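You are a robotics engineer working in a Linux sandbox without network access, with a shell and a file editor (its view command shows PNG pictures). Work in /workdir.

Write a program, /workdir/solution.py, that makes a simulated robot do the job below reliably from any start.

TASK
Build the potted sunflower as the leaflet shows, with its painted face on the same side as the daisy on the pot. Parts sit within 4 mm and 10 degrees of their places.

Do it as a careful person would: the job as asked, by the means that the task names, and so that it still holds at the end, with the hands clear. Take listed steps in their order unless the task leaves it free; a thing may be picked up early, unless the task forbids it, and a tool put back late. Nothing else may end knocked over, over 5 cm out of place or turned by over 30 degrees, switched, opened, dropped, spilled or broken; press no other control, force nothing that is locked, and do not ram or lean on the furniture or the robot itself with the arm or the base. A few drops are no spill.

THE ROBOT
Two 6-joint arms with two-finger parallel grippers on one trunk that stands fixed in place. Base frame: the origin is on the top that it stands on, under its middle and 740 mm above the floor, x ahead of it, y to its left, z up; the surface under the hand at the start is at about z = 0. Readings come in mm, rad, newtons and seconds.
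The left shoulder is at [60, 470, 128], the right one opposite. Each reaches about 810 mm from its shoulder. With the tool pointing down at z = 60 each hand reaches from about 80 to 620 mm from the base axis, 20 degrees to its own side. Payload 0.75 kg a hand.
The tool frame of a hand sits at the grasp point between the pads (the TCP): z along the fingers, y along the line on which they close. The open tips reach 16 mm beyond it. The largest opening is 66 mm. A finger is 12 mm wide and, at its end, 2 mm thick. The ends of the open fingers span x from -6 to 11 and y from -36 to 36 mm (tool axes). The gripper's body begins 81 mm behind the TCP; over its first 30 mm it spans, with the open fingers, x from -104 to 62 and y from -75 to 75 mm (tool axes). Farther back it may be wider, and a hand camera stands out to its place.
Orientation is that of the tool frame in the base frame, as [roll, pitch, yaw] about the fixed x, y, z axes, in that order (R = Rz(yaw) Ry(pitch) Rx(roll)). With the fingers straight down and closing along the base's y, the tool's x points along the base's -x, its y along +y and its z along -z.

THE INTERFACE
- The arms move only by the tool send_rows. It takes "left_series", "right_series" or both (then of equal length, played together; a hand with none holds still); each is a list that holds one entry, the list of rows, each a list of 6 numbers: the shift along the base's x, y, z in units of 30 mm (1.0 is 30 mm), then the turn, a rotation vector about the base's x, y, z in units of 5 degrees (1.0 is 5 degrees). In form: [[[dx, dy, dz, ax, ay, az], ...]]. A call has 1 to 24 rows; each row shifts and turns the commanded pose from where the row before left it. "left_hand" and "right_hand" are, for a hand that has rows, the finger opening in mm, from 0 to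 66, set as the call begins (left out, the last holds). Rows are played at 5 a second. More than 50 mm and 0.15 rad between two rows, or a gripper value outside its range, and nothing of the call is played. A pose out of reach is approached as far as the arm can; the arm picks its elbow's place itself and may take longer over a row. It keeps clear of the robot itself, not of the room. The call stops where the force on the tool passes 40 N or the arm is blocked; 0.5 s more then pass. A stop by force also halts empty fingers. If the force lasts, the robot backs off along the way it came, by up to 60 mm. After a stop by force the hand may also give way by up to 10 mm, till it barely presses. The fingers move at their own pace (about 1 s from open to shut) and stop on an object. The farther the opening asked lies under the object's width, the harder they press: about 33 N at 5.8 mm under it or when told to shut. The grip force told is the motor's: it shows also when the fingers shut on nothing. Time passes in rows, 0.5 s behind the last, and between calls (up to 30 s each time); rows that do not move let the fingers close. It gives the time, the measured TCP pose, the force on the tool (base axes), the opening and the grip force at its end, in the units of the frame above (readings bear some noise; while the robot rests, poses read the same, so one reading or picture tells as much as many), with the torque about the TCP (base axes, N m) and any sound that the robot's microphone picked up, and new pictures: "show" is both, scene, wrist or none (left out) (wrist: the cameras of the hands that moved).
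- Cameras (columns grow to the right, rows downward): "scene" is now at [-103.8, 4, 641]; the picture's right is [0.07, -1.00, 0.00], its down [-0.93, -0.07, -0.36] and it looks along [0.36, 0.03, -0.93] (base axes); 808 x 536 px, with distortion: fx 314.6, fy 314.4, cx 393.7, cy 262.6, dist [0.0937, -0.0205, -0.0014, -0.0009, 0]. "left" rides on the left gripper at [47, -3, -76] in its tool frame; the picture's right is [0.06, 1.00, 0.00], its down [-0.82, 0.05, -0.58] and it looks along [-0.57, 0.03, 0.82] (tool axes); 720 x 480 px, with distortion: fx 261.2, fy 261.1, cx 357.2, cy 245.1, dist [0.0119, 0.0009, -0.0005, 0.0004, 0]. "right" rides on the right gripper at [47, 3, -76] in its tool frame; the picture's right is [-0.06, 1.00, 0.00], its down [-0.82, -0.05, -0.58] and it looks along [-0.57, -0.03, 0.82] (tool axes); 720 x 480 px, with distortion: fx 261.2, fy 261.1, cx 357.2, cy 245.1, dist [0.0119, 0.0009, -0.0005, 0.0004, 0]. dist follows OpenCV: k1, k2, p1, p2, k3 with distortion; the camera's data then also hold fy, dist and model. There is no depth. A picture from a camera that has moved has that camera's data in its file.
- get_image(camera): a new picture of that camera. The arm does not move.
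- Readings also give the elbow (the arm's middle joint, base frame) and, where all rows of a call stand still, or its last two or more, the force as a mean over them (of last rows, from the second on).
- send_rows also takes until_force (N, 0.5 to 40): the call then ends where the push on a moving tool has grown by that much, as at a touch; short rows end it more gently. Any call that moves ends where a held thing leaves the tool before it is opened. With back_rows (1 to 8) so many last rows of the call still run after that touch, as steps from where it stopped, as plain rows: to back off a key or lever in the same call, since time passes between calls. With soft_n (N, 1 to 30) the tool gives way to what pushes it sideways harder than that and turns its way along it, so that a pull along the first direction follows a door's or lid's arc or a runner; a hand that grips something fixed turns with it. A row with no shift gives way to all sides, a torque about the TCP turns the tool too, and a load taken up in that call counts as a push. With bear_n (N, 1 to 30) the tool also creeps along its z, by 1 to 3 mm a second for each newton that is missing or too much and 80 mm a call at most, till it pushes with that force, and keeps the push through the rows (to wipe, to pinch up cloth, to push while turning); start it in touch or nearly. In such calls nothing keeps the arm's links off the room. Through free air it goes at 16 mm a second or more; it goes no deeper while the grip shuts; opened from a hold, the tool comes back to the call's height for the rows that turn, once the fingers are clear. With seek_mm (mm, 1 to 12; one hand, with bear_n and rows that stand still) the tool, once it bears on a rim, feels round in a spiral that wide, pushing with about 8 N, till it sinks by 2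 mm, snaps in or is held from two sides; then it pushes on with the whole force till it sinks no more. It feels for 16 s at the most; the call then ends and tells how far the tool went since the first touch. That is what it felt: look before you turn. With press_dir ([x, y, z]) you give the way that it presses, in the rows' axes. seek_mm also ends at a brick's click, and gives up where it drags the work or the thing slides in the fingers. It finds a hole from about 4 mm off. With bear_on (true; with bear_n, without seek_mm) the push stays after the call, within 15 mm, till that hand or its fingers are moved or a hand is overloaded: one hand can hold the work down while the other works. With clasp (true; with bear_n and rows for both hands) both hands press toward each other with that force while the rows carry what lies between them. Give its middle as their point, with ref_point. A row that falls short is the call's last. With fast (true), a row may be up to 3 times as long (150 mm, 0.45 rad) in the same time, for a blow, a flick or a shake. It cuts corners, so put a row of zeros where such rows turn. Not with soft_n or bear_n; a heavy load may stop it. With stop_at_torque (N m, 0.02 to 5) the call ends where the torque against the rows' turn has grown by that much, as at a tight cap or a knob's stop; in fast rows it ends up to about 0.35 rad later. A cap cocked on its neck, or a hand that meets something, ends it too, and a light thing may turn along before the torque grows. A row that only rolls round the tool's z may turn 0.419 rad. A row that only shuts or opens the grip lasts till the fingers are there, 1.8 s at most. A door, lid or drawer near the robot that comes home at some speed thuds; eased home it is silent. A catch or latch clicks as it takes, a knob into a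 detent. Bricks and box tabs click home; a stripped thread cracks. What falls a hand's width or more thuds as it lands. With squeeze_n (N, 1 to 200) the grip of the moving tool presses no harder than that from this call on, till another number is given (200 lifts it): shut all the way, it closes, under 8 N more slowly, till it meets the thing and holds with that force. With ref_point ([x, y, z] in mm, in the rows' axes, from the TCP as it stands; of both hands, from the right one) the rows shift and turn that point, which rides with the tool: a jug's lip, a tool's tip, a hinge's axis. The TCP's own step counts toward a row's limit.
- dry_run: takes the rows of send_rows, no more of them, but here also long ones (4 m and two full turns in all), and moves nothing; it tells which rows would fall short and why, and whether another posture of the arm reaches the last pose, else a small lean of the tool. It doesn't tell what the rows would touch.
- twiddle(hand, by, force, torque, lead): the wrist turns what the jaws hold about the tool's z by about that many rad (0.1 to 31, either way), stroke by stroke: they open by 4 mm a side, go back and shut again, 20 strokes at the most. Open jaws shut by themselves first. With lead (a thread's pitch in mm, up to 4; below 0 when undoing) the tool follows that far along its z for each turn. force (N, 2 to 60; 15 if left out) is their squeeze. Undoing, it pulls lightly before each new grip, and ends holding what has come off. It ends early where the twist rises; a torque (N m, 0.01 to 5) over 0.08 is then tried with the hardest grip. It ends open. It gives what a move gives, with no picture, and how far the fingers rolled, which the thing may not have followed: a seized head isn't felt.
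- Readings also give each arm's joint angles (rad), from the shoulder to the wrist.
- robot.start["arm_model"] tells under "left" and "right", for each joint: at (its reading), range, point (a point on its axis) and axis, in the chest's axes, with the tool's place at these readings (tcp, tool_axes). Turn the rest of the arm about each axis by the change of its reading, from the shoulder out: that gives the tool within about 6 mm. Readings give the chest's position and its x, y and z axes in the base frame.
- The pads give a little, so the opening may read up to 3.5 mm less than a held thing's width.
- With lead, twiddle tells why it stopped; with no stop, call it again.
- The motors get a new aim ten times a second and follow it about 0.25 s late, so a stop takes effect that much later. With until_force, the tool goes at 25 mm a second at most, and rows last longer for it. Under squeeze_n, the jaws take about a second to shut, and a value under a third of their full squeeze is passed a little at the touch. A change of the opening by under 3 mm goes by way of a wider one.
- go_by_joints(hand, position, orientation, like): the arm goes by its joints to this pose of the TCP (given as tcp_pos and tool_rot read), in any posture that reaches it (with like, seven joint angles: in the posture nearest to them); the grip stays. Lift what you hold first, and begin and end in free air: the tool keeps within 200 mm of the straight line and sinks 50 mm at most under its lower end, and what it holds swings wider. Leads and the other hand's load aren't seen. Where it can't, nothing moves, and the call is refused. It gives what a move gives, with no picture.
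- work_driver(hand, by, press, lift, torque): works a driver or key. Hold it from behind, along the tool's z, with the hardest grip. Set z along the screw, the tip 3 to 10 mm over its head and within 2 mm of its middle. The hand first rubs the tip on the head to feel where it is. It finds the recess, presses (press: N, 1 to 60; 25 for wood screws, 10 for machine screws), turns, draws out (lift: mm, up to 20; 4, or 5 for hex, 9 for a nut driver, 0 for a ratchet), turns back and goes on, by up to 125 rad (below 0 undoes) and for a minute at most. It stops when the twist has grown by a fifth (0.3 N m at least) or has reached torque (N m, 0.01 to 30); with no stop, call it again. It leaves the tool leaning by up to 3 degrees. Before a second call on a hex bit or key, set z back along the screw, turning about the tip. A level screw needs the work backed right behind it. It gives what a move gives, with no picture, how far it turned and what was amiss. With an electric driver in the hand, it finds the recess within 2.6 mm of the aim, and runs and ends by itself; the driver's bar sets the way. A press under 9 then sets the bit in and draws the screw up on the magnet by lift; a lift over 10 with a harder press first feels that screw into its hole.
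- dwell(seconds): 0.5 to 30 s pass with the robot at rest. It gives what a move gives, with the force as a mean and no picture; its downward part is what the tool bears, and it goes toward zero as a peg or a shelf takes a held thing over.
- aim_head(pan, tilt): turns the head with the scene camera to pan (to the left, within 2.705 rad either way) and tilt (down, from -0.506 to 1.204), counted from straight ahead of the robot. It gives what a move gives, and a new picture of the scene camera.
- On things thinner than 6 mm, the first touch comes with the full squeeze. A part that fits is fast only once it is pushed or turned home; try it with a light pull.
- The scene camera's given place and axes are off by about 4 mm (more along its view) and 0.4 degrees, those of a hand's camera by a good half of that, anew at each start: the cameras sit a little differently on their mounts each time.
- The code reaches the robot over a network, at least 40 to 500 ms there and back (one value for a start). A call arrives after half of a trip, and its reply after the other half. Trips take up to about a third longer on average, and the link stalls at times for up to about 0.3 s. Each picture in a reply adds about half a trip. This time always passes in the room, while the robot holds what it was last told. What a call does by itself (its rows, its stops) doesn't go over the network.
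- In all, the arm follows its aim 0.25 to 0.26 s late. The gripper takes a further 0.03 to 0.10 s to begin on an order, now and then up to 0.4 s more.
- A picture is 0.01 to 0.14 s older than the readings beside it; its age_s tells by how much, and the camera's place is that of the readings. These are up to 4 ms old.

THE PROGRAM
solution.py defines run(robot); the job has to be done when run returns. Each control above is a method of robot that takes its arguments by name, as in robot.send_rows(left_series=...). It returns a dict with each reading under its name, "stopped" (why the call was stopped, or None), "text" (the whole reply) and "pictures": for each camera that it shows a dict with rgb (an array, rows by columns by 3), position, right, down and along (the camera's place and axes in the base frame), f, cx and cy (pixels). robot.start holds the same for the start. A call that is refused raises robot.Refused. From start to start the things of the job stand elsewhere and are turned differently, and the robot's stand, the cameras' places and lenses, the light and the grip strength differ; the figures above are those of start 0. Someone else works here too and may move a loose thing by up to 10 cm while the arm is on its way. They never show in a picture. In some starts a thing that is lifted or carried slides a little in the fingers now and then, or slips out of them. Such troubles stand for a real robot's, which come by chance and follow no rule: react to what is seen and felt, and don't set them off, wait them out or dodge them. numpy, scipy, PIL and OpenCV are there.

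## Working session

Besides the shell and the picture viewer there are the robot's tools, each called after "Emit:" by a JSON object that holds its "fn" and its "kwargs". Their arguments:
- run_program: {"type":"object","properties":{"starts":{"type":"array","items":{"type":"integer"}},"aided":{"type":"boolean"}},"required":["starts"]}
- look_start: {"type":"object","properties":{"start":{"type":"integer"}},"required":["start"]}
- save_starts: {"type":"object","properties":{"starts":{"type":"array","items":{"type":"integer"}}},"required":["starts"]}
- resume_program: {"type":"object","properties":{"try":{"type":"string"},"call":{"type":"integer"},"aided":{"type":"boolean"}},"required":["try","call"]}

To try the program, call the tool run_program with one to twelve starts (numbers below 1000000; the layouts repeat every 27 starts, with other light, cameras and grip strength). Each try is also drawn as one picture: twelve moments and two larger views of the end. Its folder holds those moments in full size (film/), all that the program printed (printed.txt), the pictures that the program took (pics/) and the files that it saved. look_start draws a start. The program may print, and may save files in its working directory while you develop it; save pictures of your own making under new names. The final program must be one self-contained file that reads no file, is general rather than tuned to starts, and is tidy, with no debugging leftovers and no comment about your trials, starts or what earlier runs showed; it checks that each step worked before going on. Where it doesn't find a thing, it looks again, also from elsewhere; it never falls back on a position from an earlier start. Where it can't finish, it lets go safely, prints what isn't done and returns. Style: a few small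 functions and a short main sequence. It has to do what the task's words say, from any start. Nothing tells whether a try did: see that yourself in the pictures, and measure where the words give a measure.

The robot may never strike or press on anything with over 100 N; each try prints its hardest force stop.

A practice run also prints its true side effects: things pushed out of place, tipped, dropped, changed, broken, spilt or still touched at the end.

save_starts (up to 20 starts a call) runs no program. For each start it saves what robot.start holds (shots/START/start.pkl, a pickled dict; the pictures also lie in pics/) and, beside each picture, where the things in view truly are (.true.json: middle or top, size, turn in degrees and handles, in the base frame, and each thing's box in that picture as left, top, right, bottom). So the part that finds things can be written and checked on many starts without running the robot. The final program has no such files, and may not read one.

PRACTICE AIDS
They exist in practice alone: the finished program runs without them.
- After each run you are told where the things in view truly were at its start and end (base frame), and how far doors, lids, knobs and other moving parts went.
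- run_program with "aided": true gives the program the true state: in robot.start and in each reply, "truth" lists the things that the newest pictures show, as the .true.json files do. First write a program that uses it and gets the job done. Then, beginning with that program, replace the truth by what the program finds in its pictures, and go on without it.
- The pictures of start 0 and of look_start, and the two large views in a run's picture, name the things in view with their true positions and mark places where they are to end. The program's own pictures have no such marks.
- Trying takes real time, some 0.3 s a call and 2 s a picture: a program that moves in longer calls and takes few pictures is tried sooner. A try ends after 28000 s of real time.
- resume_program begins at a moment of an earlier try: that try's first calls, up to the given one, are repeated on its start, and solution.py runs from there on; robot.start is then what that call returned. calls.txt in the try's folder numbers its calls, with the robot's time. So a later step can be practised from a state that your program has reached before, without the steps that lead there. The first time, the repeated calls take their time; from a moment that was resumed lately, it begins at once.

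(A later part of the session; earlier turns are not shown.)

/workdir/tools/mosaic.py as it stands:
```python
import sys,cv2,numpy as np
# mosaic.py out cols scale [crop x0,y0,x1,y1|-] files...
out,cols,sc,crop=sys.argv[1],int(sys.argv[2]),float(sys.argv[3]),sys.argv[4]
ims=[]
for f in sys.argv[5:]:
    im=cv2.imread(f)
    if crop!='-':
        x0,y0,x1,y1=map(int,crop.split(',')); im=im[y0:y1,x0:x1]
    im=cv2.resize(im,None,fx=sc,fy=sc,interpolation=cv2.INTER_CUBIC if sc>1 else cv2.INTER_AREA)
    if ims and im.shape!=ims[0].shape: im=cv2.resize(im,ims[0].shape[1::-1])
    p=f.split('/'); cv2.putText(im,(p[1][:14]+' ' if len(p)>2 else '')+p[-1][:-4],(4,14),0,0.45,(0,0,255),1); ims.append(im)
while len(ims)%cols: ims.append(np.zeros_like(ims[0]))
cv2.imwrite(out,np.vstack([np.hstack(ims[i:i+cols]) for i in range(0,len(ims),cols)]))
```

View /workdir/tmp/m.png

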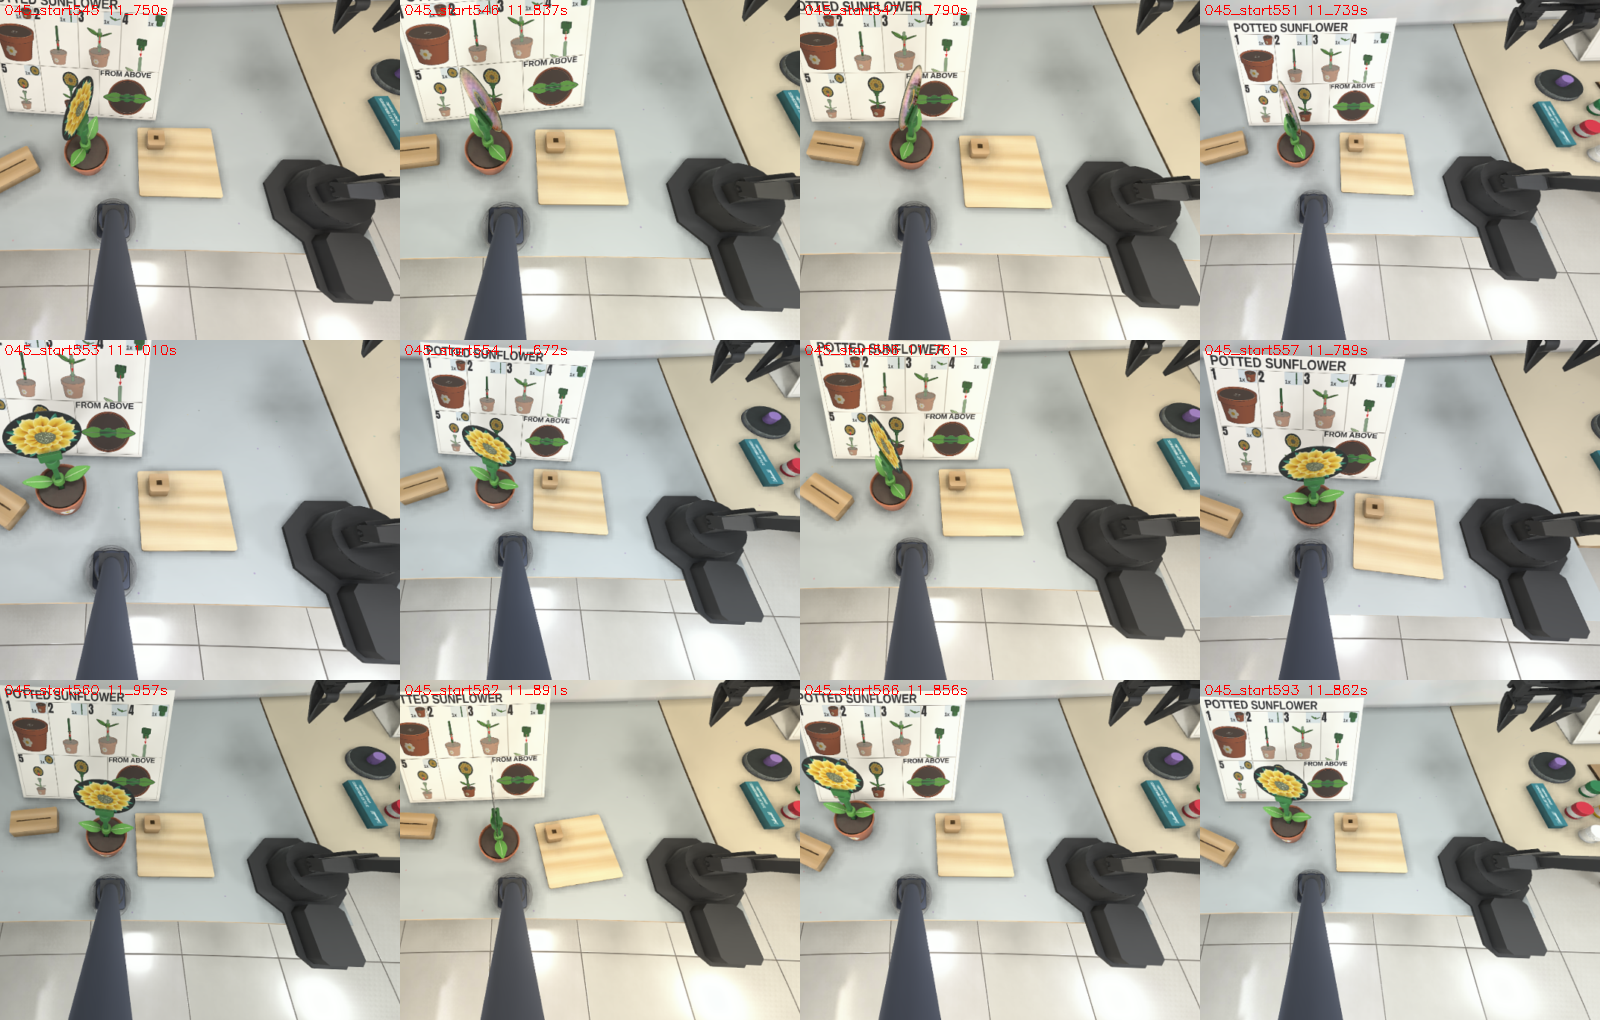

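Emit:
{"fn": "run_program", "kwargs": {"starts": [621,622,623,624,625,629,630,631,633,636,639,640]}}

```text
start 621: the program ran to its end; ended at 699 s after 405 calls; force stops 0; side effects: none; picture: runs/046_start621/film.png
truly, at the start (base frame, mm): daisy pot middle [147.0, 35.0, 36.0], turned -111.0 degrees; square stem middle [198.0, -115.0, 86.0], turned -90.0 degrees; leaf pair middle [263.0, -324.0, 16.0], turned -53.0 degrees; disc clip middle [3.0, -158.0, 21.0], turned 25.0 degrees; sunflower disc middle [163.0, 242.0, 70.0], turned -67.0 degrees; sunflower leaflet middle [383.0, 70.0, 133.0], turned -83.0 degrees; sunflower disc holder middle [165.0, 243.0, 16.0], turned -67.0 degrees; flower parts board middle [148.0, -170.0, 20.0], turned -90.0 degrees; brush box middle [270.0, -723.0, 10.0], turned 1.0 degrees
truly, at the end (base frame, mm): daisy pot middle [147.0, 35.0, 36.0], turned -111.0 degrees; square stem middle [147.0, 35.0, 112.0], turned -111.0 degrees; leaf pair middle [147.0, 35.0, 114.0], turned 70.0 degrees; disc clip middle [146.0, 35.0, 192.0], turned 70.0 degrees; sunflower disc middle [145.0, 34.0, 254.0], turned -110.0 degrees; sunflower disc holder middle [165.0, 244.0, 16.0], turned -67.0 degrees; brush box middle [270.0, -723.0, 10.0], turned 1.0 degrees; flower parts board middle [147.0, -172.0, 20.0], turned -90.0 degrees; sunflower leaflet middle [383.0, 70.0, 133.0], turned -83.0 degrees
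the sunflower is built

start 622: the program ran to its end; ended at 754 s after 456 calls; force stops 0; side effects: none; picture: runs/046_start622/film.png
truly, at the start (base frame, mm): daisy pot middle [124.0, 54.0, 36.0], turned -83.0 degrees; square stem middle [115.0, -124.0, 86.0], turned -80.0 degrees; leaf pair middle [7.0, -248.0, 25.0], turned -107.0 degrees; disc clip middle [42.0, -93.0, 30.0], turned 31.0 degrees; sunflower disc middle [114.0, 277.0, 70.0], turned -76.0 degrees; sunflower leaflet middle [337.0, 88.0, 133.0], turned -97.0 degrees; sunflower disc holder middle [117.0, 278.0, 16.0], turned -76.0 degrees; flower parts board middle [75.0, -186.0, 20.0], turned -80.0 degrees
truly, at the end (base frame, mm): daisy pot middle [124.0, 54.0, 36.0], turned -83.0 degrees; square stem middle [124.0, 54.0, 112.0], turned 7.0 degrees; leaf pair middle [124.0, 54.0, 114.0], turned 94.0 degrees; disc clip middle [124.0, 53.0, 192.0], turned 96.0 degrees; sunflower disc middle [124.0, 52.0, 254.0], turned -84.0 degrees; sunflower disc holder middle [117.0, 279.0, 16.0], turned -76.0 degrees; brush box middle [220.0, -723.0, 10.0], turned 1.0 degrees; sunflower leaflet middle [337.0, 88.0, 133.0], turned -97.0 degrees; flower parts board middle [75.0, -189.0, 20.0], turned -80.0 degrees
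the clip does not sit right
the sunflower is built

start 623: the program ran to its end; ended at 726 s after 405 calls; force stops 0; side effects: none; picture: runs/046_start623/film.png
truly, at the start (base frame, mm): daisy pot middle [145.0, 9.0, 36.0], turned -71.0 degrees; square stem middle [177.0, -169.0, 86.0], turned -92.0 degrees; leaf pair middle [34.0, -216.0, 25.0], turned 157.0 degrees; disc clip middle [102.0, -317.0, 30.0], turned -167.0 degrees; sunflower disc middle [171.0, 165.0, 70.0], turned -75.0 degrees; flower parts board middle [125.0, -223.0, 20.0], turned -92.0 degrees; sunflower disc holder middle [173.0, 165.0, 16.0], turned -75.0 degrees
truly, at the end (base frame, mm): daisy pot middle [145.0, 10.0, 36.0], turned -71.0 degrees; square stem middle [146.0, 10.0, 112.0], turned 109.0 degrees; leaf pair middle [145.0, 10.0, 114.0], turned 109.0 degrees; disc clip middle [146.0, 9.0, 191.0], turned 111.0 degrees; sunflower disc middle [147.0, 9.0, 254.0], turned -69.0 degrees; flower parts board middle [123.0, -225.0, 20.0], turned -92.0 degrees; sunflower leaflet middle [372.0, 91.0, 133.0], turned -99.0 degrees; sunflower disc holder middle [173.0, 166.0, 16.0], turned -74.0 degrees; brush box middle [270.0, -773.0, 10.0], turned 1.0 degrees
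the sunflower is built

start 624: the program ran to its end; ended at 730 s after 435 calls; force stops 0; side effects: none; picture: runs/046_start624/film.png
truly, at the start (base frame, mm): daisy pot middle [148.0, 64.0, 36.0], turned -79.0 degrees; square stem middle [191.0, -109.0, 86.0], turned -91.0 degrees; leaf pair middle [284.0, -257.0, 16.0], turned -32.0 degrees; disc clip middle [166.0, -296.0, 21.0], turned -105.0 degrees; sunflower disc middle [122.0, 287.0, 70.0], turned -105.0 degrees; sunflower leaflet middle [362.0, 66.0, 133.0], turned -88.0 degrees; flower parts board middle [140.0, -163.0, 20.0], turned -91.0 degrees; sunflower disc holder middle [124.0, 286.0, 16.0], turned -105.0 degrees
truly, at the end (base frame, mm): daisy pot middle [148.0, 64.0, 36.0], turned -79.0 degrees; square stem middle [148.0, 64.0, 112.0], turned 11.0 degrees; leaf pair middle [149.0, 63.0, 114.0], turned 101.0 degrees; disc clip middle [148.0, 63.0, 192.0], turned 100.0 degrees; sunflower disc middle [149.0, 62.0, 254.0], turned -80.0 degrees; sunflower disc holder middle [123.0, 287.0, 16.0], turned -104.0 degrees; brush box middle [270.0, -723.0, 10.0], turned 1.0 degrees; sunflower leaflet middle [362.0, 66.0, 133.0], turned -88.0 degrees; flower parts board middle [139.0, -166.0, 20.0], turned -92.0 degrees
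the sunflower is built

start 625: the program ran to its end; ended at 831 s after 448 calls; force stops 0; side effects: none; picture: runs/046_start625/film.png
truly, at the start (base frame, mm): daisy pot middle [144.0, 3.0, 36.0], turned 0.0 degrees; square stem middle [188.0, -176.0, 86.0], turned -82.0 degrees; leaf pair middle [131.0, -291.0, 25.0], turned 104.0 degrees; disc clip middle [153.0, -101.0, 21.0], turned -166.0 degrees; sunflower disc middle [189.0, 208.0, 70.0], turned -109.0 degrees; sunflower leaflet middle [381.0, -24.0, 133.0], turned -93.0 degrees; sunflower disc holder middle [192.0, 207.0, 16.0], turned -109.0 degrees; flower parts board middle [146.0, -238.0, 20.0], turned -82.0 degrees
truly, at the end (base frame, mm): daisy pot middle [144.0, 3.0, 36.0], turned 0.0 degrees; square stem middle [144.0, 3.0, 112.0], turned -90.0 degrees; leaf pair middle [145.0, 3.0, 114.0], turned 0.0 degrees; disc clip middle [144.0, 2.0, 191.0], turned 180.0 degrees; sunflower disc middle [146.0, 1.0, 254.0], turned 0.0 degrees; sunflower disc holder middle [188.0, 208.0, 16.0], turned -109.0 degrees; flower parts board middle [146.0, -240.0, 20.0], turned -82.0 degrees; brush box middle [270.0, -773.0, 10.0], turned 1.0 degrees
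the left hand finds no place to look from
the sunflower is built

start 629: the program ran to its end; ended at 927 s after 457 calls; force stops 0; side effects: none; picture: runs/046_start629/film.png
truly, at the start (base frame, mm): daisy pot middle [186.0, 76.0, 36.0], turned -88.0 degrees; square stem middle [198.0, -115.0, 86.0], turned -90.0 degrees; leaf pair middle [109.0, -217.0, 25.0], turned 83.0 degrees; disc clip middle [40.0, -210.0, 21.0], turned 48.0 degrees; sunflower disc middle [122.0, 254.0, 70.0], turned -82.0 degrees; sunflower leaflet middle [375.0, 63.0, 133.0], turned -88.0 degrees; flower parts board middle [148.0, -170.0, 20.0], turned -90.0 degrees; sunflower disc holder middle [124.0, 254.0, 16.0], turned -82.0 degrees
truly, at the end (base frame, mm): daisy pot middle [186.0, 76.0, 36.0], turned -88.0 degrees; square stem middle [186.0, 76.0, 112.0], turned 1.0 degrees; leaf pair middle [186.0, 76.0, 114.0], turned 93.0 degrees; disc clip middle [186.0, 76.0, 192.0], turned 91.0 degrees; sunflower disc middle [185.0, 75.0, 254.0], turned -90.0 degrees; sunflower disc holder middle [125.0, 255.0, 16.0], turned -82.0 degrees; brush box middle [270.0, -723.0, 10.0], turned 1.0 degrees; flower parts board middle [148.0, -173.0, 20.0], turned -90.0 degrees; sunflower leaflet middle [375.0, 63.0, 133.0], turned -88.0 degrees
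the sunflower is built

start 630: the program ran to its end; ended at 686 s after 406 calls; force stops 0; side effects: none; picture: runs/046_start630/film.png
truly, at the start (base frame, mm): daisy pot middle [168.0, 57.0, 36.0], turned -101.0 degrees; square stem middle [191.0, -113.0, 86.0], turned -86.0 degrees; leaf pair middle [66.0, -156.0, 25.0], turned -176.0 degrees; disc clip middle [155.0, -252.0, 30.0], turned 25.0 degrees; sunflower disc middle [161.0, 215.0, 70.0], turned -98.0 degrees; sunflower leaflet middle [373.0, 98.0, 133.0], turned -86.0 degrees; flower parts board middle [145.0, -171.0, 20.0], turned -86.0 degrees; sunflower disc holder middle [164.0, 215.0, 16.0], turned -98.0 degrees
truly, at the end (base frame, mm): daisy pot middle [168.0, 57.0, 36.0], turned -101.0 degrees; square stem middle [168.0, 57.0, 112.0], turned -101.0 degrees; leaf pair middle [168.0, 57.0, 114.0], turned 80.0 degrees; disc clip middle [168.0, 57.0, 192.0], turned -102.0 degrees; sunflower disc middle [167.0, 56.0, 254.0], turned -102.0 degrees; sunflower disc holder middle [163.0, 216.0, 16.0], turned -98.0 degrees; brush box middle [270.0, -723.0, 10.0], turned 1.0 degrees; sunflower leaflet middle [373.0, 98.0, 133.0], turned -86.0 degrees; flower parts board middle [143.0, -174.0, 20.0], turned -86.0 degrees
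the sunflower is built

start 631: the program ran to its end; ended at 790 s after 470 calls; force stops 0; side effects: none; picture: runs/046_start631/film.png
truly, at the start (base frame, mm): daisy pot middle [140.0, 60.0, 36.0], turned 142.0 degrees; square stem middle [198.0, -115.0, 86.0], turned -90.0 degrees; leaf pair middle [234.0, -255.0, 25.0], turned -65.0 degrees; disc clip middle [8.0, -194.0, 21.0], turned -156.0 degrees; sunflower disc middle [164.0, 253.0, 70.0], turned -111.0 degrees; sunflower leaflet middle [368.0, 60.0, 133.0], turned -92.0 degrees; sunflower disc holder middle [166.0, 253.0, 16.0], turned -111.0 degrees; flower parts board middle [148.0, -170.0, 20.0], turned -90.0 degrees
truly, at the end (base frame, mm): daisy pot middle [140.0, 60.0, 36.0], turned 142.0 degrees; square stem middle [140.0, 60.0, 112.0], turned -127.0 degrees; leaf pair middle [140.0, 60.0, 114.0], turned 147.0 degrees; disc clip middle [140.0, 60.0, 192.0], turned -36.0 degrees; sunflower disc middle [139.0, 61.0, 254.0], turned 145.0 degrees; sunflower disc holder middle [165.0, 254.0, 16.0], turned -111.0 degrees; brush box middle [270.0, -723.0, 10.0], turned 1.0 degrees; flower parts board middle [147.0, -171.0, 20.0], turned -90.0 degrees; sunflower leaflet middle [368.0, 60.0, 133.0], turned -92.0 degrees
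the leaf pair does not sit right
the sunflower is built

start 633: the program ran to its end; ended at 788 s after 438 calls; force stops 0; side effects: none; picture: runs/046_start633/film.png
truly, at the start (base frame, mm): daisy pot middle [146.0, 58.0, 36.0], turned 146.0 degrees; square stem middle [198.0, -115.0, 86.0], turned -90.0 degrees; leaf pair middle [236.0, -311.0, 16.0], turned 176.0 degrees; disc clip middle [74.0, -158.0, 30.0], turned 164.0 degrees; sunflower disc middle [170.0, 223.0, 70.0], turned -115.0 degrees; sunflower leaflet middle [390.0, 57.0, 133.0], turned -94.0 degrees; sunflower disc holder middle [172.0, 222.0, 16.0], turned -115.0 degrees; flower parts board middle [148.0, -170.0, 20.0], turned -90.0 degrees
truly, at the end (base frame, mm): daisy pot middle [146.0, 58.0, 36.0], turned 146.0 degrees; square stem middle [146.0, 59.0, 112.0], turned -124.0 degrees; leaf pair middle [146.0, 59.0, 114.0], turned 143.0 degrees; disc clip middle [146.0, 58.0, 192.0], turned 144.0 degrees; sunflower disc middle [147.0, 58.0, 254.0], turned 144.0 degrees; sunflower disc holder middle [169.0, 225.0, 16.0], turned -116.0 degrees; brush box middle [270.0, -723.0, 10.0], turned 1.0 degrees; flower parts board middle [148.0, -171.0, 20.0], turned -90.0 degrees; sunflower leaflet middle [390.0, 57.0, 133.0], turned -94.0 degrees
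the sunflower is built

start 636: the program ran to its end; ended at 974 s after 543 calls; force stops 0; side effects: none; picture: runs/046_start636/film.png
truly, at the start (base frame, mm): daisy pot middle [152.0, 24.0, 36.0], turned 168.0 degrees; square stem middle [194.0, -111.0, 86.0], turned -93.0 degrees; leaf pair middle [208.0, -304.0, 16.0], turned 4.0 degrees; disc clip middle [93.0, -214.0, 30.0], turned -166.0 degrees; sunflower disc middle [209.0, 224.0, 70.0], turned -82.0 degrees; sunflower leaflet middle [385.0, 96.0, 133.0], turned -90.0 degrees; sunflower disc holder middle [211.0, 225.0, 16.0], turned -82.0 degrees; flower parts board middle [141.0, -163.0, 20.0], turned -93.0 degrees
truly, at the end (base frame, mm): daisy pot middle [152.0, 24.0, 36.0], turned 168.0 degrees; square stem middle [152.0, 24.0, 112.0], turned -12.0 degrees; leaf pair middle [151.0, 24.0, 114.0], turned 170.0 degrees; disc clip middle [152.0, 25.0, 192.0], turned -10.0 degrees; sunflower disc middle [152.0, 25.0, 254.0], turned 170.0 degrees; sunflower disc holder middle [210.0, 225.0, 16.0], turned -82.0 degrees; brush box middle [270.0, -723.0, 10.0], turned 1.0 degrees; sunflower leaflet middle [385.0, 96.0, 133.0], turned -90.0 degrees; flower parts board middle [140.0, -165.0, 20.0], turned -93.0 degrees
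the disc does not sit right
the sunflower is built

start 639: the program ran to its end; ended at 708 s after 442 calls; force stops 0; side effects: none; picture: runs/046_start639/film.png
truly, at the start (base frame, mm): daisy pot middle [177.0, 40.0, 36.0], turned -116.0 degrees; square stem middle [198.0, -115.0, 86.0], turned -90.0 degrees; leaf pair middle [37.0, -164.0, 19.0], turned 32.0 degrees; disc clip middle [205.0, -187.0, 30.0], turned 39.0 degrees; sunflower disc middle [126.0, 240.0, 70.0], turned -73.0 degrees; sunflower leaflet middle [384.0, 48.0, 133.0], turned -90.0 degrees; flower parts board middle [148.0, -170.0, 20.0], turned -90.0 degrees; sunflower disc holder middle [128.0, 241.0, 16.0], turned -73.0 degrees
truly, at the end (base frame, mm): daisy pot middle [177.0, 40.0, 36.0], turned -116.0 degrees; square stem middle [177.0, 41.0, 112.0], turned -25.0 degrees; leaf pair middle [177.0, 41.0, 114.0], turned -116.0 degrees; disc clip middle [178.0, 41.0, 192.0], turned 65.0 degrees; sunflower disc middle [178.0, 42.0, 254.0], turned -115.0 degrees; sunflower disc holder middle [128.0, 241.0, 16.0], turned -73.0 degrees; brush box middle [270.0, -723.0, 10.0], turned 1.0 degrees; flower parts board middle [146.0, -173.0, 20.0], turned -90.0 degrees; sunflower leaflet middle [384.0, 48.0, 133.0], turned -90.0 degrees
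the sunflower is built

start 640: the program ran to its end; ended at 728 s after 451 calls; force stops 0; side effects: none; picture: runs/046_start640/film.png
truly, at the start (base frame, mm): daisy pot middle [170.0, 45.0, 36.0], turned -65.0 degrees; square stem middle [203.0, -111.0, 86.0], turned -94.0 degrees; leaf pair middle [98.0, -189.0, 25.0], turned 161.0 degrees; disc clip middle [211.0, -167.0, 30.0], turned 179.0 degrees; sunflower disc middle [121.0, 261.0, 70.0], turned -97.0 degrees; sunflower leaflet middle [385.0, -3.0, 133.0], turned -87.0 degrees; flower parts board middle [149.0, -163.0, 20.0], turned -94.0 degrees; sunflower disc holder middle [123.0, 261.0, 16.0], turned -97.0 degrees
truly, at the end (base frame, mm): daisy pot middle [170.0, 45.0, 36.0], turned -65.0 degrees; square stem middle [170.0, 45.0, 112.0], turned 25.0 degrees; leaf pair middle [170.0, 45.0, 114.0], turned -65.0 degrees; disc clip middle [170.0, 45.0, 192.0], turned -66.0 degrees; sunflower disc middle [170.0, 44.0, 254.0], turned -66.0 degrees; sunflower disc holder middle [123.0, 261.0, 16.0], turned -97.0 degrees; brush box middle [270.0, -723.0, 10.0], turned 1.0 degrees; flower parts board middle [148.0, -165.0, 20.0], turned -94.0 degrees
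the clip does not sit right
the sunflower is built
```

```bash
cd /workdir; python tools/mosaic.py tmp/m46.png 4 1.0 200,60,600,400 $(for d in runs/046_start*; do ls $d/film/11_*; done)
```

```text
(no output)
```

View /workdir/tmp/m46.png

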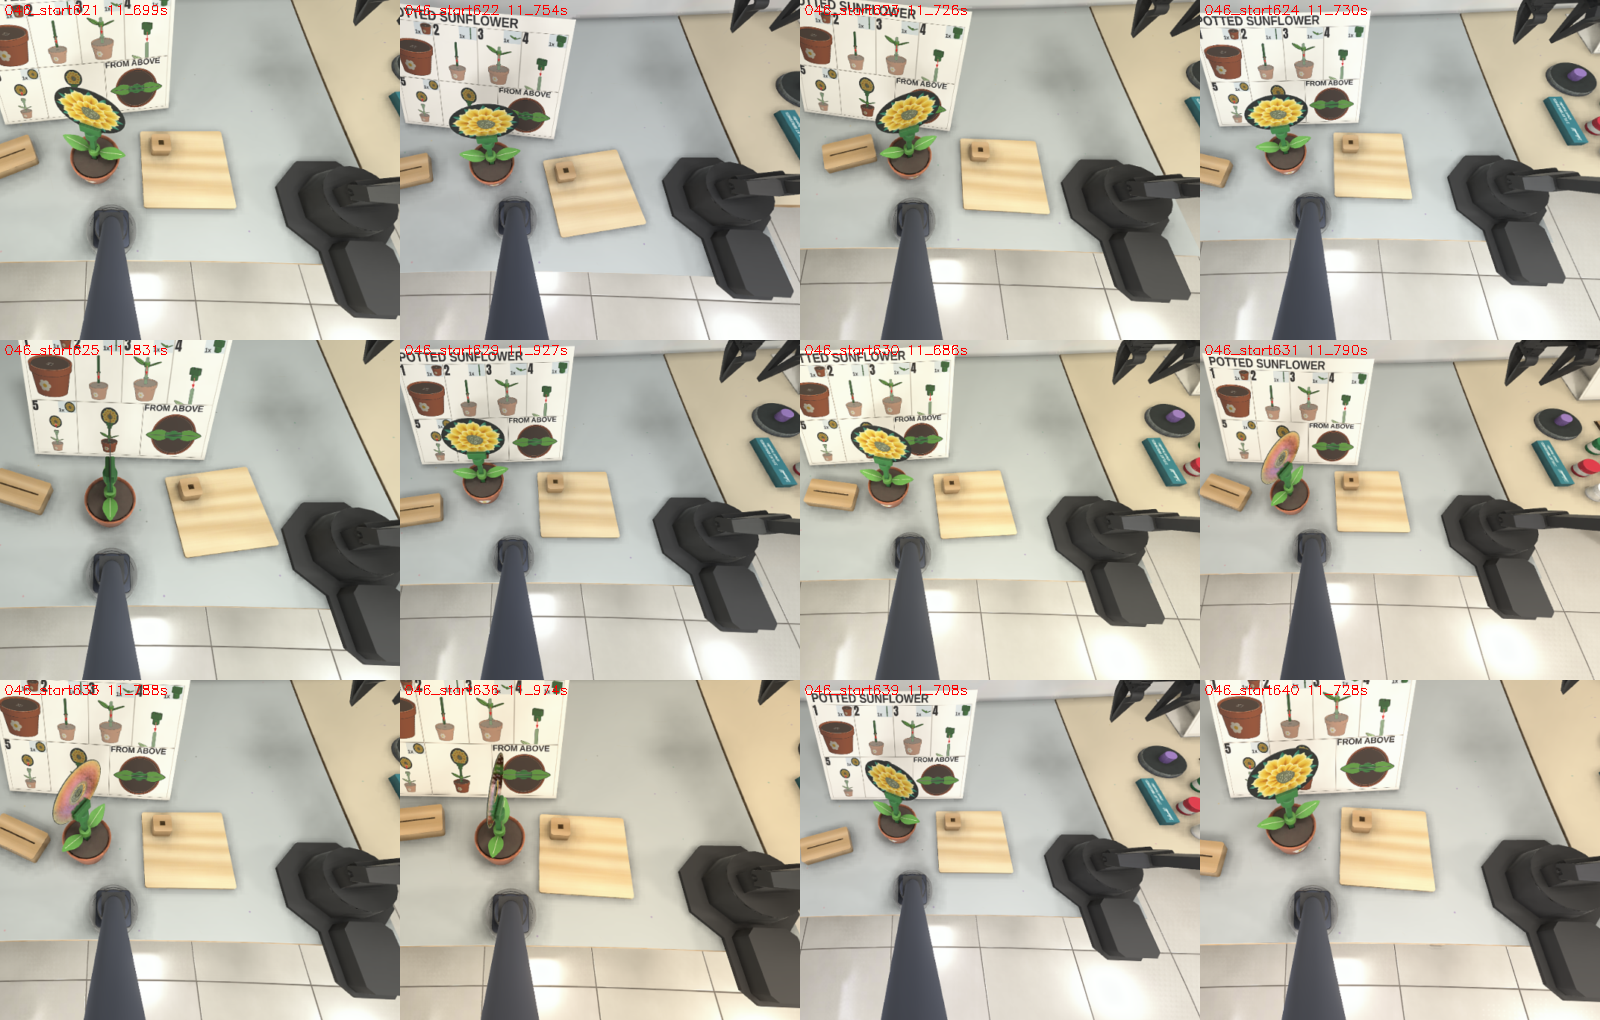

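Emit:
{"fn": "run_program", "kwargs": {"starts": [642,644,645,646]}}

```text
start 642: the program ran to its end; ended at 840 s after 412 calls; force stops 0; side effects: none; picture: runs/047_start642/film.png
truly, at the start (base frame, mm): daisy pot middle [177.0, -24.0, 36.0], turned 77.0 degrees; square stem middle [198.0, -165.0, 86.0], turned -90.0 degrees; leaf pair middle [80.0, -185.0, 25.0], turned -15.0 degrees; disc clip middle [298.0, -318.0, 21.0], turned 5.0 degrees; sunflower disc middle [185.0, 190.0, 70.0], turned -111.0 degrees; flower parts board middle [148.0, -220.0, 20.0], turned -90.0 degrees; sunflower disc holder middle [188.0, 189.0, 16.0], turned -111.0 degrees; sunflower leaflet middle [367.0, 72.0, 133.0], turned -92.0 degrees
truly, at the end (base frame, mm): daisy pot middle [177.0, -24.0, 36.0], turned 77.0 degrees; square stem middle [177.0, -24.0, 112.0], turned -13.0 degrees; leaf pair middle [178.0, -24.0, 114.0], turned 78.0 degrees; disc clip middle [178.0, -24.0, 192.0], turned 78.0 degrees; sunflower disc middle [178.0, -23.0, 254.0], turned 78.0 degrees; sunflower disc holder middle [184.0, 192.0, 16.0], turned -111.0 degrees; flower parts board middle [147.0, -222.0, 20.0], turned -90.0 degrees; sunflower leaflet middle [367.0, 72.0, 133.0], turned -92.0 degrees; brush box middle [270.0, -773.0, 10.0], turned 1.0 degrees
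the sunflower is built

start 644: the program ran to its end; ended at 702 s after 439 calls; force stops 0; side effects: none; picture: runs/047_start644/film.png
truly, at the start (base frame, mm): daisy pot middle [158.0, 39.0, 36.0], turned 118.0 degrees; square stem middle [198.0, -115.0, 86.0], turned -90.0 degrees; leaf pair middle [170.0, -299.0, 16.0], turned -4.0 degrees; disc clip middle [-4.0, -147.0, 21.0], turned -128.0 degrees; sunflower disc middle [160.0, 249.0, 70.0], turned -69.0 degrees; sunflower leaflet middle [383.0, 89.0, 133.0], turned -84.0 degrees; flower parts board middle [148.0, -170.0, 20.0], turned -90.0 degrees; sunflower disc holder middle [163.0, 250.0, 16.0], turned -69.0 degrees
truly, at the end (base frame, mm): daisy pot middle [158.0, 39.0, 36.0], turned 118.0 degrees; square stem middle [158.0, 39.0, 112.0], turned -153.0 degrees; leaf pair middle [157.0, 39.0, 114.0], turned -65.0 degrees; disc clip middle [158.0, 39.0, 192.0], turned 116.0 degrees; sunflower disc middle [157.0, 40.0, 254.0], turned 116.0 degrees; sunflower disc holder middle [165.0, 251.0, 16.0], turned -69.0 degrees; brush box middle [270.0, -723.0, 10.0], turned 1.0 degrees; sunflower leaflet middle [383.0, 89.0, 133.0], turned -84.0 degrees; flower parts board middle [147.0, -172.0, 20.0], turned -90.0 degrees
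the sunflower is built

start 645: the program ran to its end; ended at 733 s after 429 calls; force stops 0; side effects: none; picture: runs/047_start645/film.png
truly, at the start (base frame, mm): daisy pot middle [123.0, 62.0, 36.0], turned -90.0 degrees; square stem middle [205.0, -123.0, 86.0], turned -89.0 degrees; leaf pair middle [105.0, -254.0, 25.0], turned 148.0 degrees; disc clip middle [228.0, -212.0, 30.0], turned 159.0 degrees; sunflower disc middle [203.0, 243.0, 70.0], turned -105.0 degrees; sunflower leaflet middle [391.0, 40.0, 133.0], turned -84.0 degrees; flower parts board middle [156.0, -179.0, 20.0], turned -89.0 degrees; sunflower disc holder middle [206.0, 243.0, 16.0], turned -105.0 degrees
truly, at the end (base frame, mm): daisy pot middle [123.0, 62.0, 36.0], turned -90.0 degrees; square stem middle [123.0, 62.0, 112.0], turned 0.0 degrees; leaf pair middle [123.0, 62.0, 114.0], turned -90.0 degrees; disc clip middle [122.0, 62.0, 192.0], turned -89.0 degrees; sunflower disc middle [122.0, 61.0, 254.0], turned -90.0 degrees; sunflower disc holder middle [203.0, 245.0, 16.0], turned -105.0 degrees; brush box middle [270.0, -723.0, 10.0], turned 1.0 degrees; flower parts board middle [155.0, -182.0, 20.0], turned -89.0 degrees
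the sunflower is built

start 646: the program ran to its end; ended at 682 s after 406 calls; force stops 0; side effects: none; picture: runs/047_start646/film.png
truly, at the start (base frame, mm): daisy pot middle [187.0, 35.0, 36.0], turned -99.0 degrees; square stem middle [195.0, -123.0, 86.0], turned -93.0 degrees; leaf pair middle [56.0, -136.0, 25.0], turned 179.0 degrees; disc clip middle [156.0, -309.0, 19.0], turned 92.0 degrees; sunflower disc middle [198.0, 291.0, 70.0], turned -57.0 degrees; sunflower leaflet middle [386.0, 43.0, 133.0], turned -88.0 degrees; flower parts board middle [142.0, -175.0, 20.0], turned -93.0 degrees; sunflower disc holder middle [200.0, 292.0, 16.0], turned -57.0 degrees
truly, at the end (base frame, mm): daisy pot middle [187.0, 35.0, 36.0], turned -99.0 degrees; square stem middle [188.0, 35.0, 112.0], turned 171.0 degrees; leaf pair middle [188.0, 35.0, 114.0], turned 80.0 degrees; disc clip middle [188.0, 35.0, 192.0], turned -100.0 degrees; sunflower disc middle [187.0, 34.0, 254.0], turned -100.0 degrees; sunflower disc holder middle [198.0, 292.0, 16.0], turned -57.0 degrees; brush box middle [270.0, -723.0, 10.0], turned 1.0 degrees; flower parts board middle [140.0, -178.0, 20.0], turned -93.0 degrees
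the sunflower is built
```

```bash
cd /workdir; python tools/mosaic.py tmp/m47.png 4 1.0 200,60,600,400 $(for d in runs/047_start*; do ls $d/film/11_*; done); md5sum solution.py runs/047_start646/solution.py runs/045_start545/solution.py; grep -nE "^(import|from) " solution.py; grep -nE "open\(|imread|imwrite|pickle|truth|np\.load|np\.save|sleep" solution.py; python -m py_compile solution.py && echo compiles; tail -45 solution.py
```

```text
bdf13a57ba6ea0eae74b1fe6e9a06191  solution.py
bdf13a57ba6ea0eae74b1fe6e9a06191  runs/047_start646/solution.py
bdf13a57ba6ea0eae74b1fe6e9a06191  runs/045_start545/solution.py
6:import collections
7:import itertools
8:import math
9:import operator
11:import cv2
12:import numpy as np
13:from numpy.linalg import inv, norm
14:from scipy.ndimage import gaussian_filter1d
15:from scipy.spatial import ConvexHull, cKDTree
16:from scipy.spatial.distance import cdist
17:from scipy.spatial.transform import Rotation
compiles
            set_down(bench, step)
    park_both(bench)


def still_held(bench, thing):
    """The opening tells whether a part is between the fingers; for a thin one it takes a picture."""
    if thing.arm.read("grip_width") > 3:
        return True
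    return match(bench, bench.shoot(thing.arm), {thing: [1, 0.01, 3, 1, 1, 1]}, 1) > 0.4


def recover(bench):
    """Notes a part that has left the fingers, and gets both hands out from among the things."""
    for name, thing in bench.things.items():
        if thing.arm and not still_held(bench, thing):
            bench.things[name] = Thing(thing.shape, thing.pose())
    for arm in bench.arms:
        if arm.read("grip_width") < OPEN - 5:
            withdraw(bench, arm)


def persist(bench, job, *arguments):
    """Does a job, trying again after any trouble; tells whether it got done."""
    for setbacks in range(8):
        bench.setbacks = setbacks
        try:
            recover(bench)
            job(bench, *arguments)
            return True
        except (Trouble, ValueError, cv2.error) as trouble:
            print(trouble)
    return False


def run(robot):
    bench = Bench(robot)
    if persist(bench, prepare):
        for step in STEPS:
            if not persist(bench, add, step):
                break
            bench.built.append(step.name)
            restack(bench)
    persist(bench, clear_up)
    left_over = [step.name for step in STEPS[len(bench.built):]]
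    print(f"not built in: {', '.join(left_over)}" if left_over else "the sunflower is built")
```

View /workdir/tmp/m47.png

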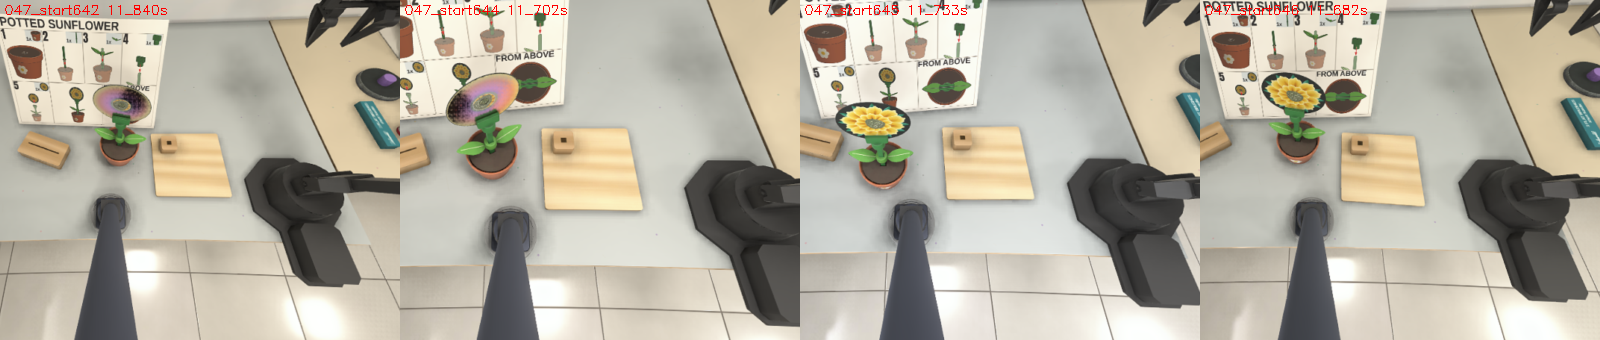

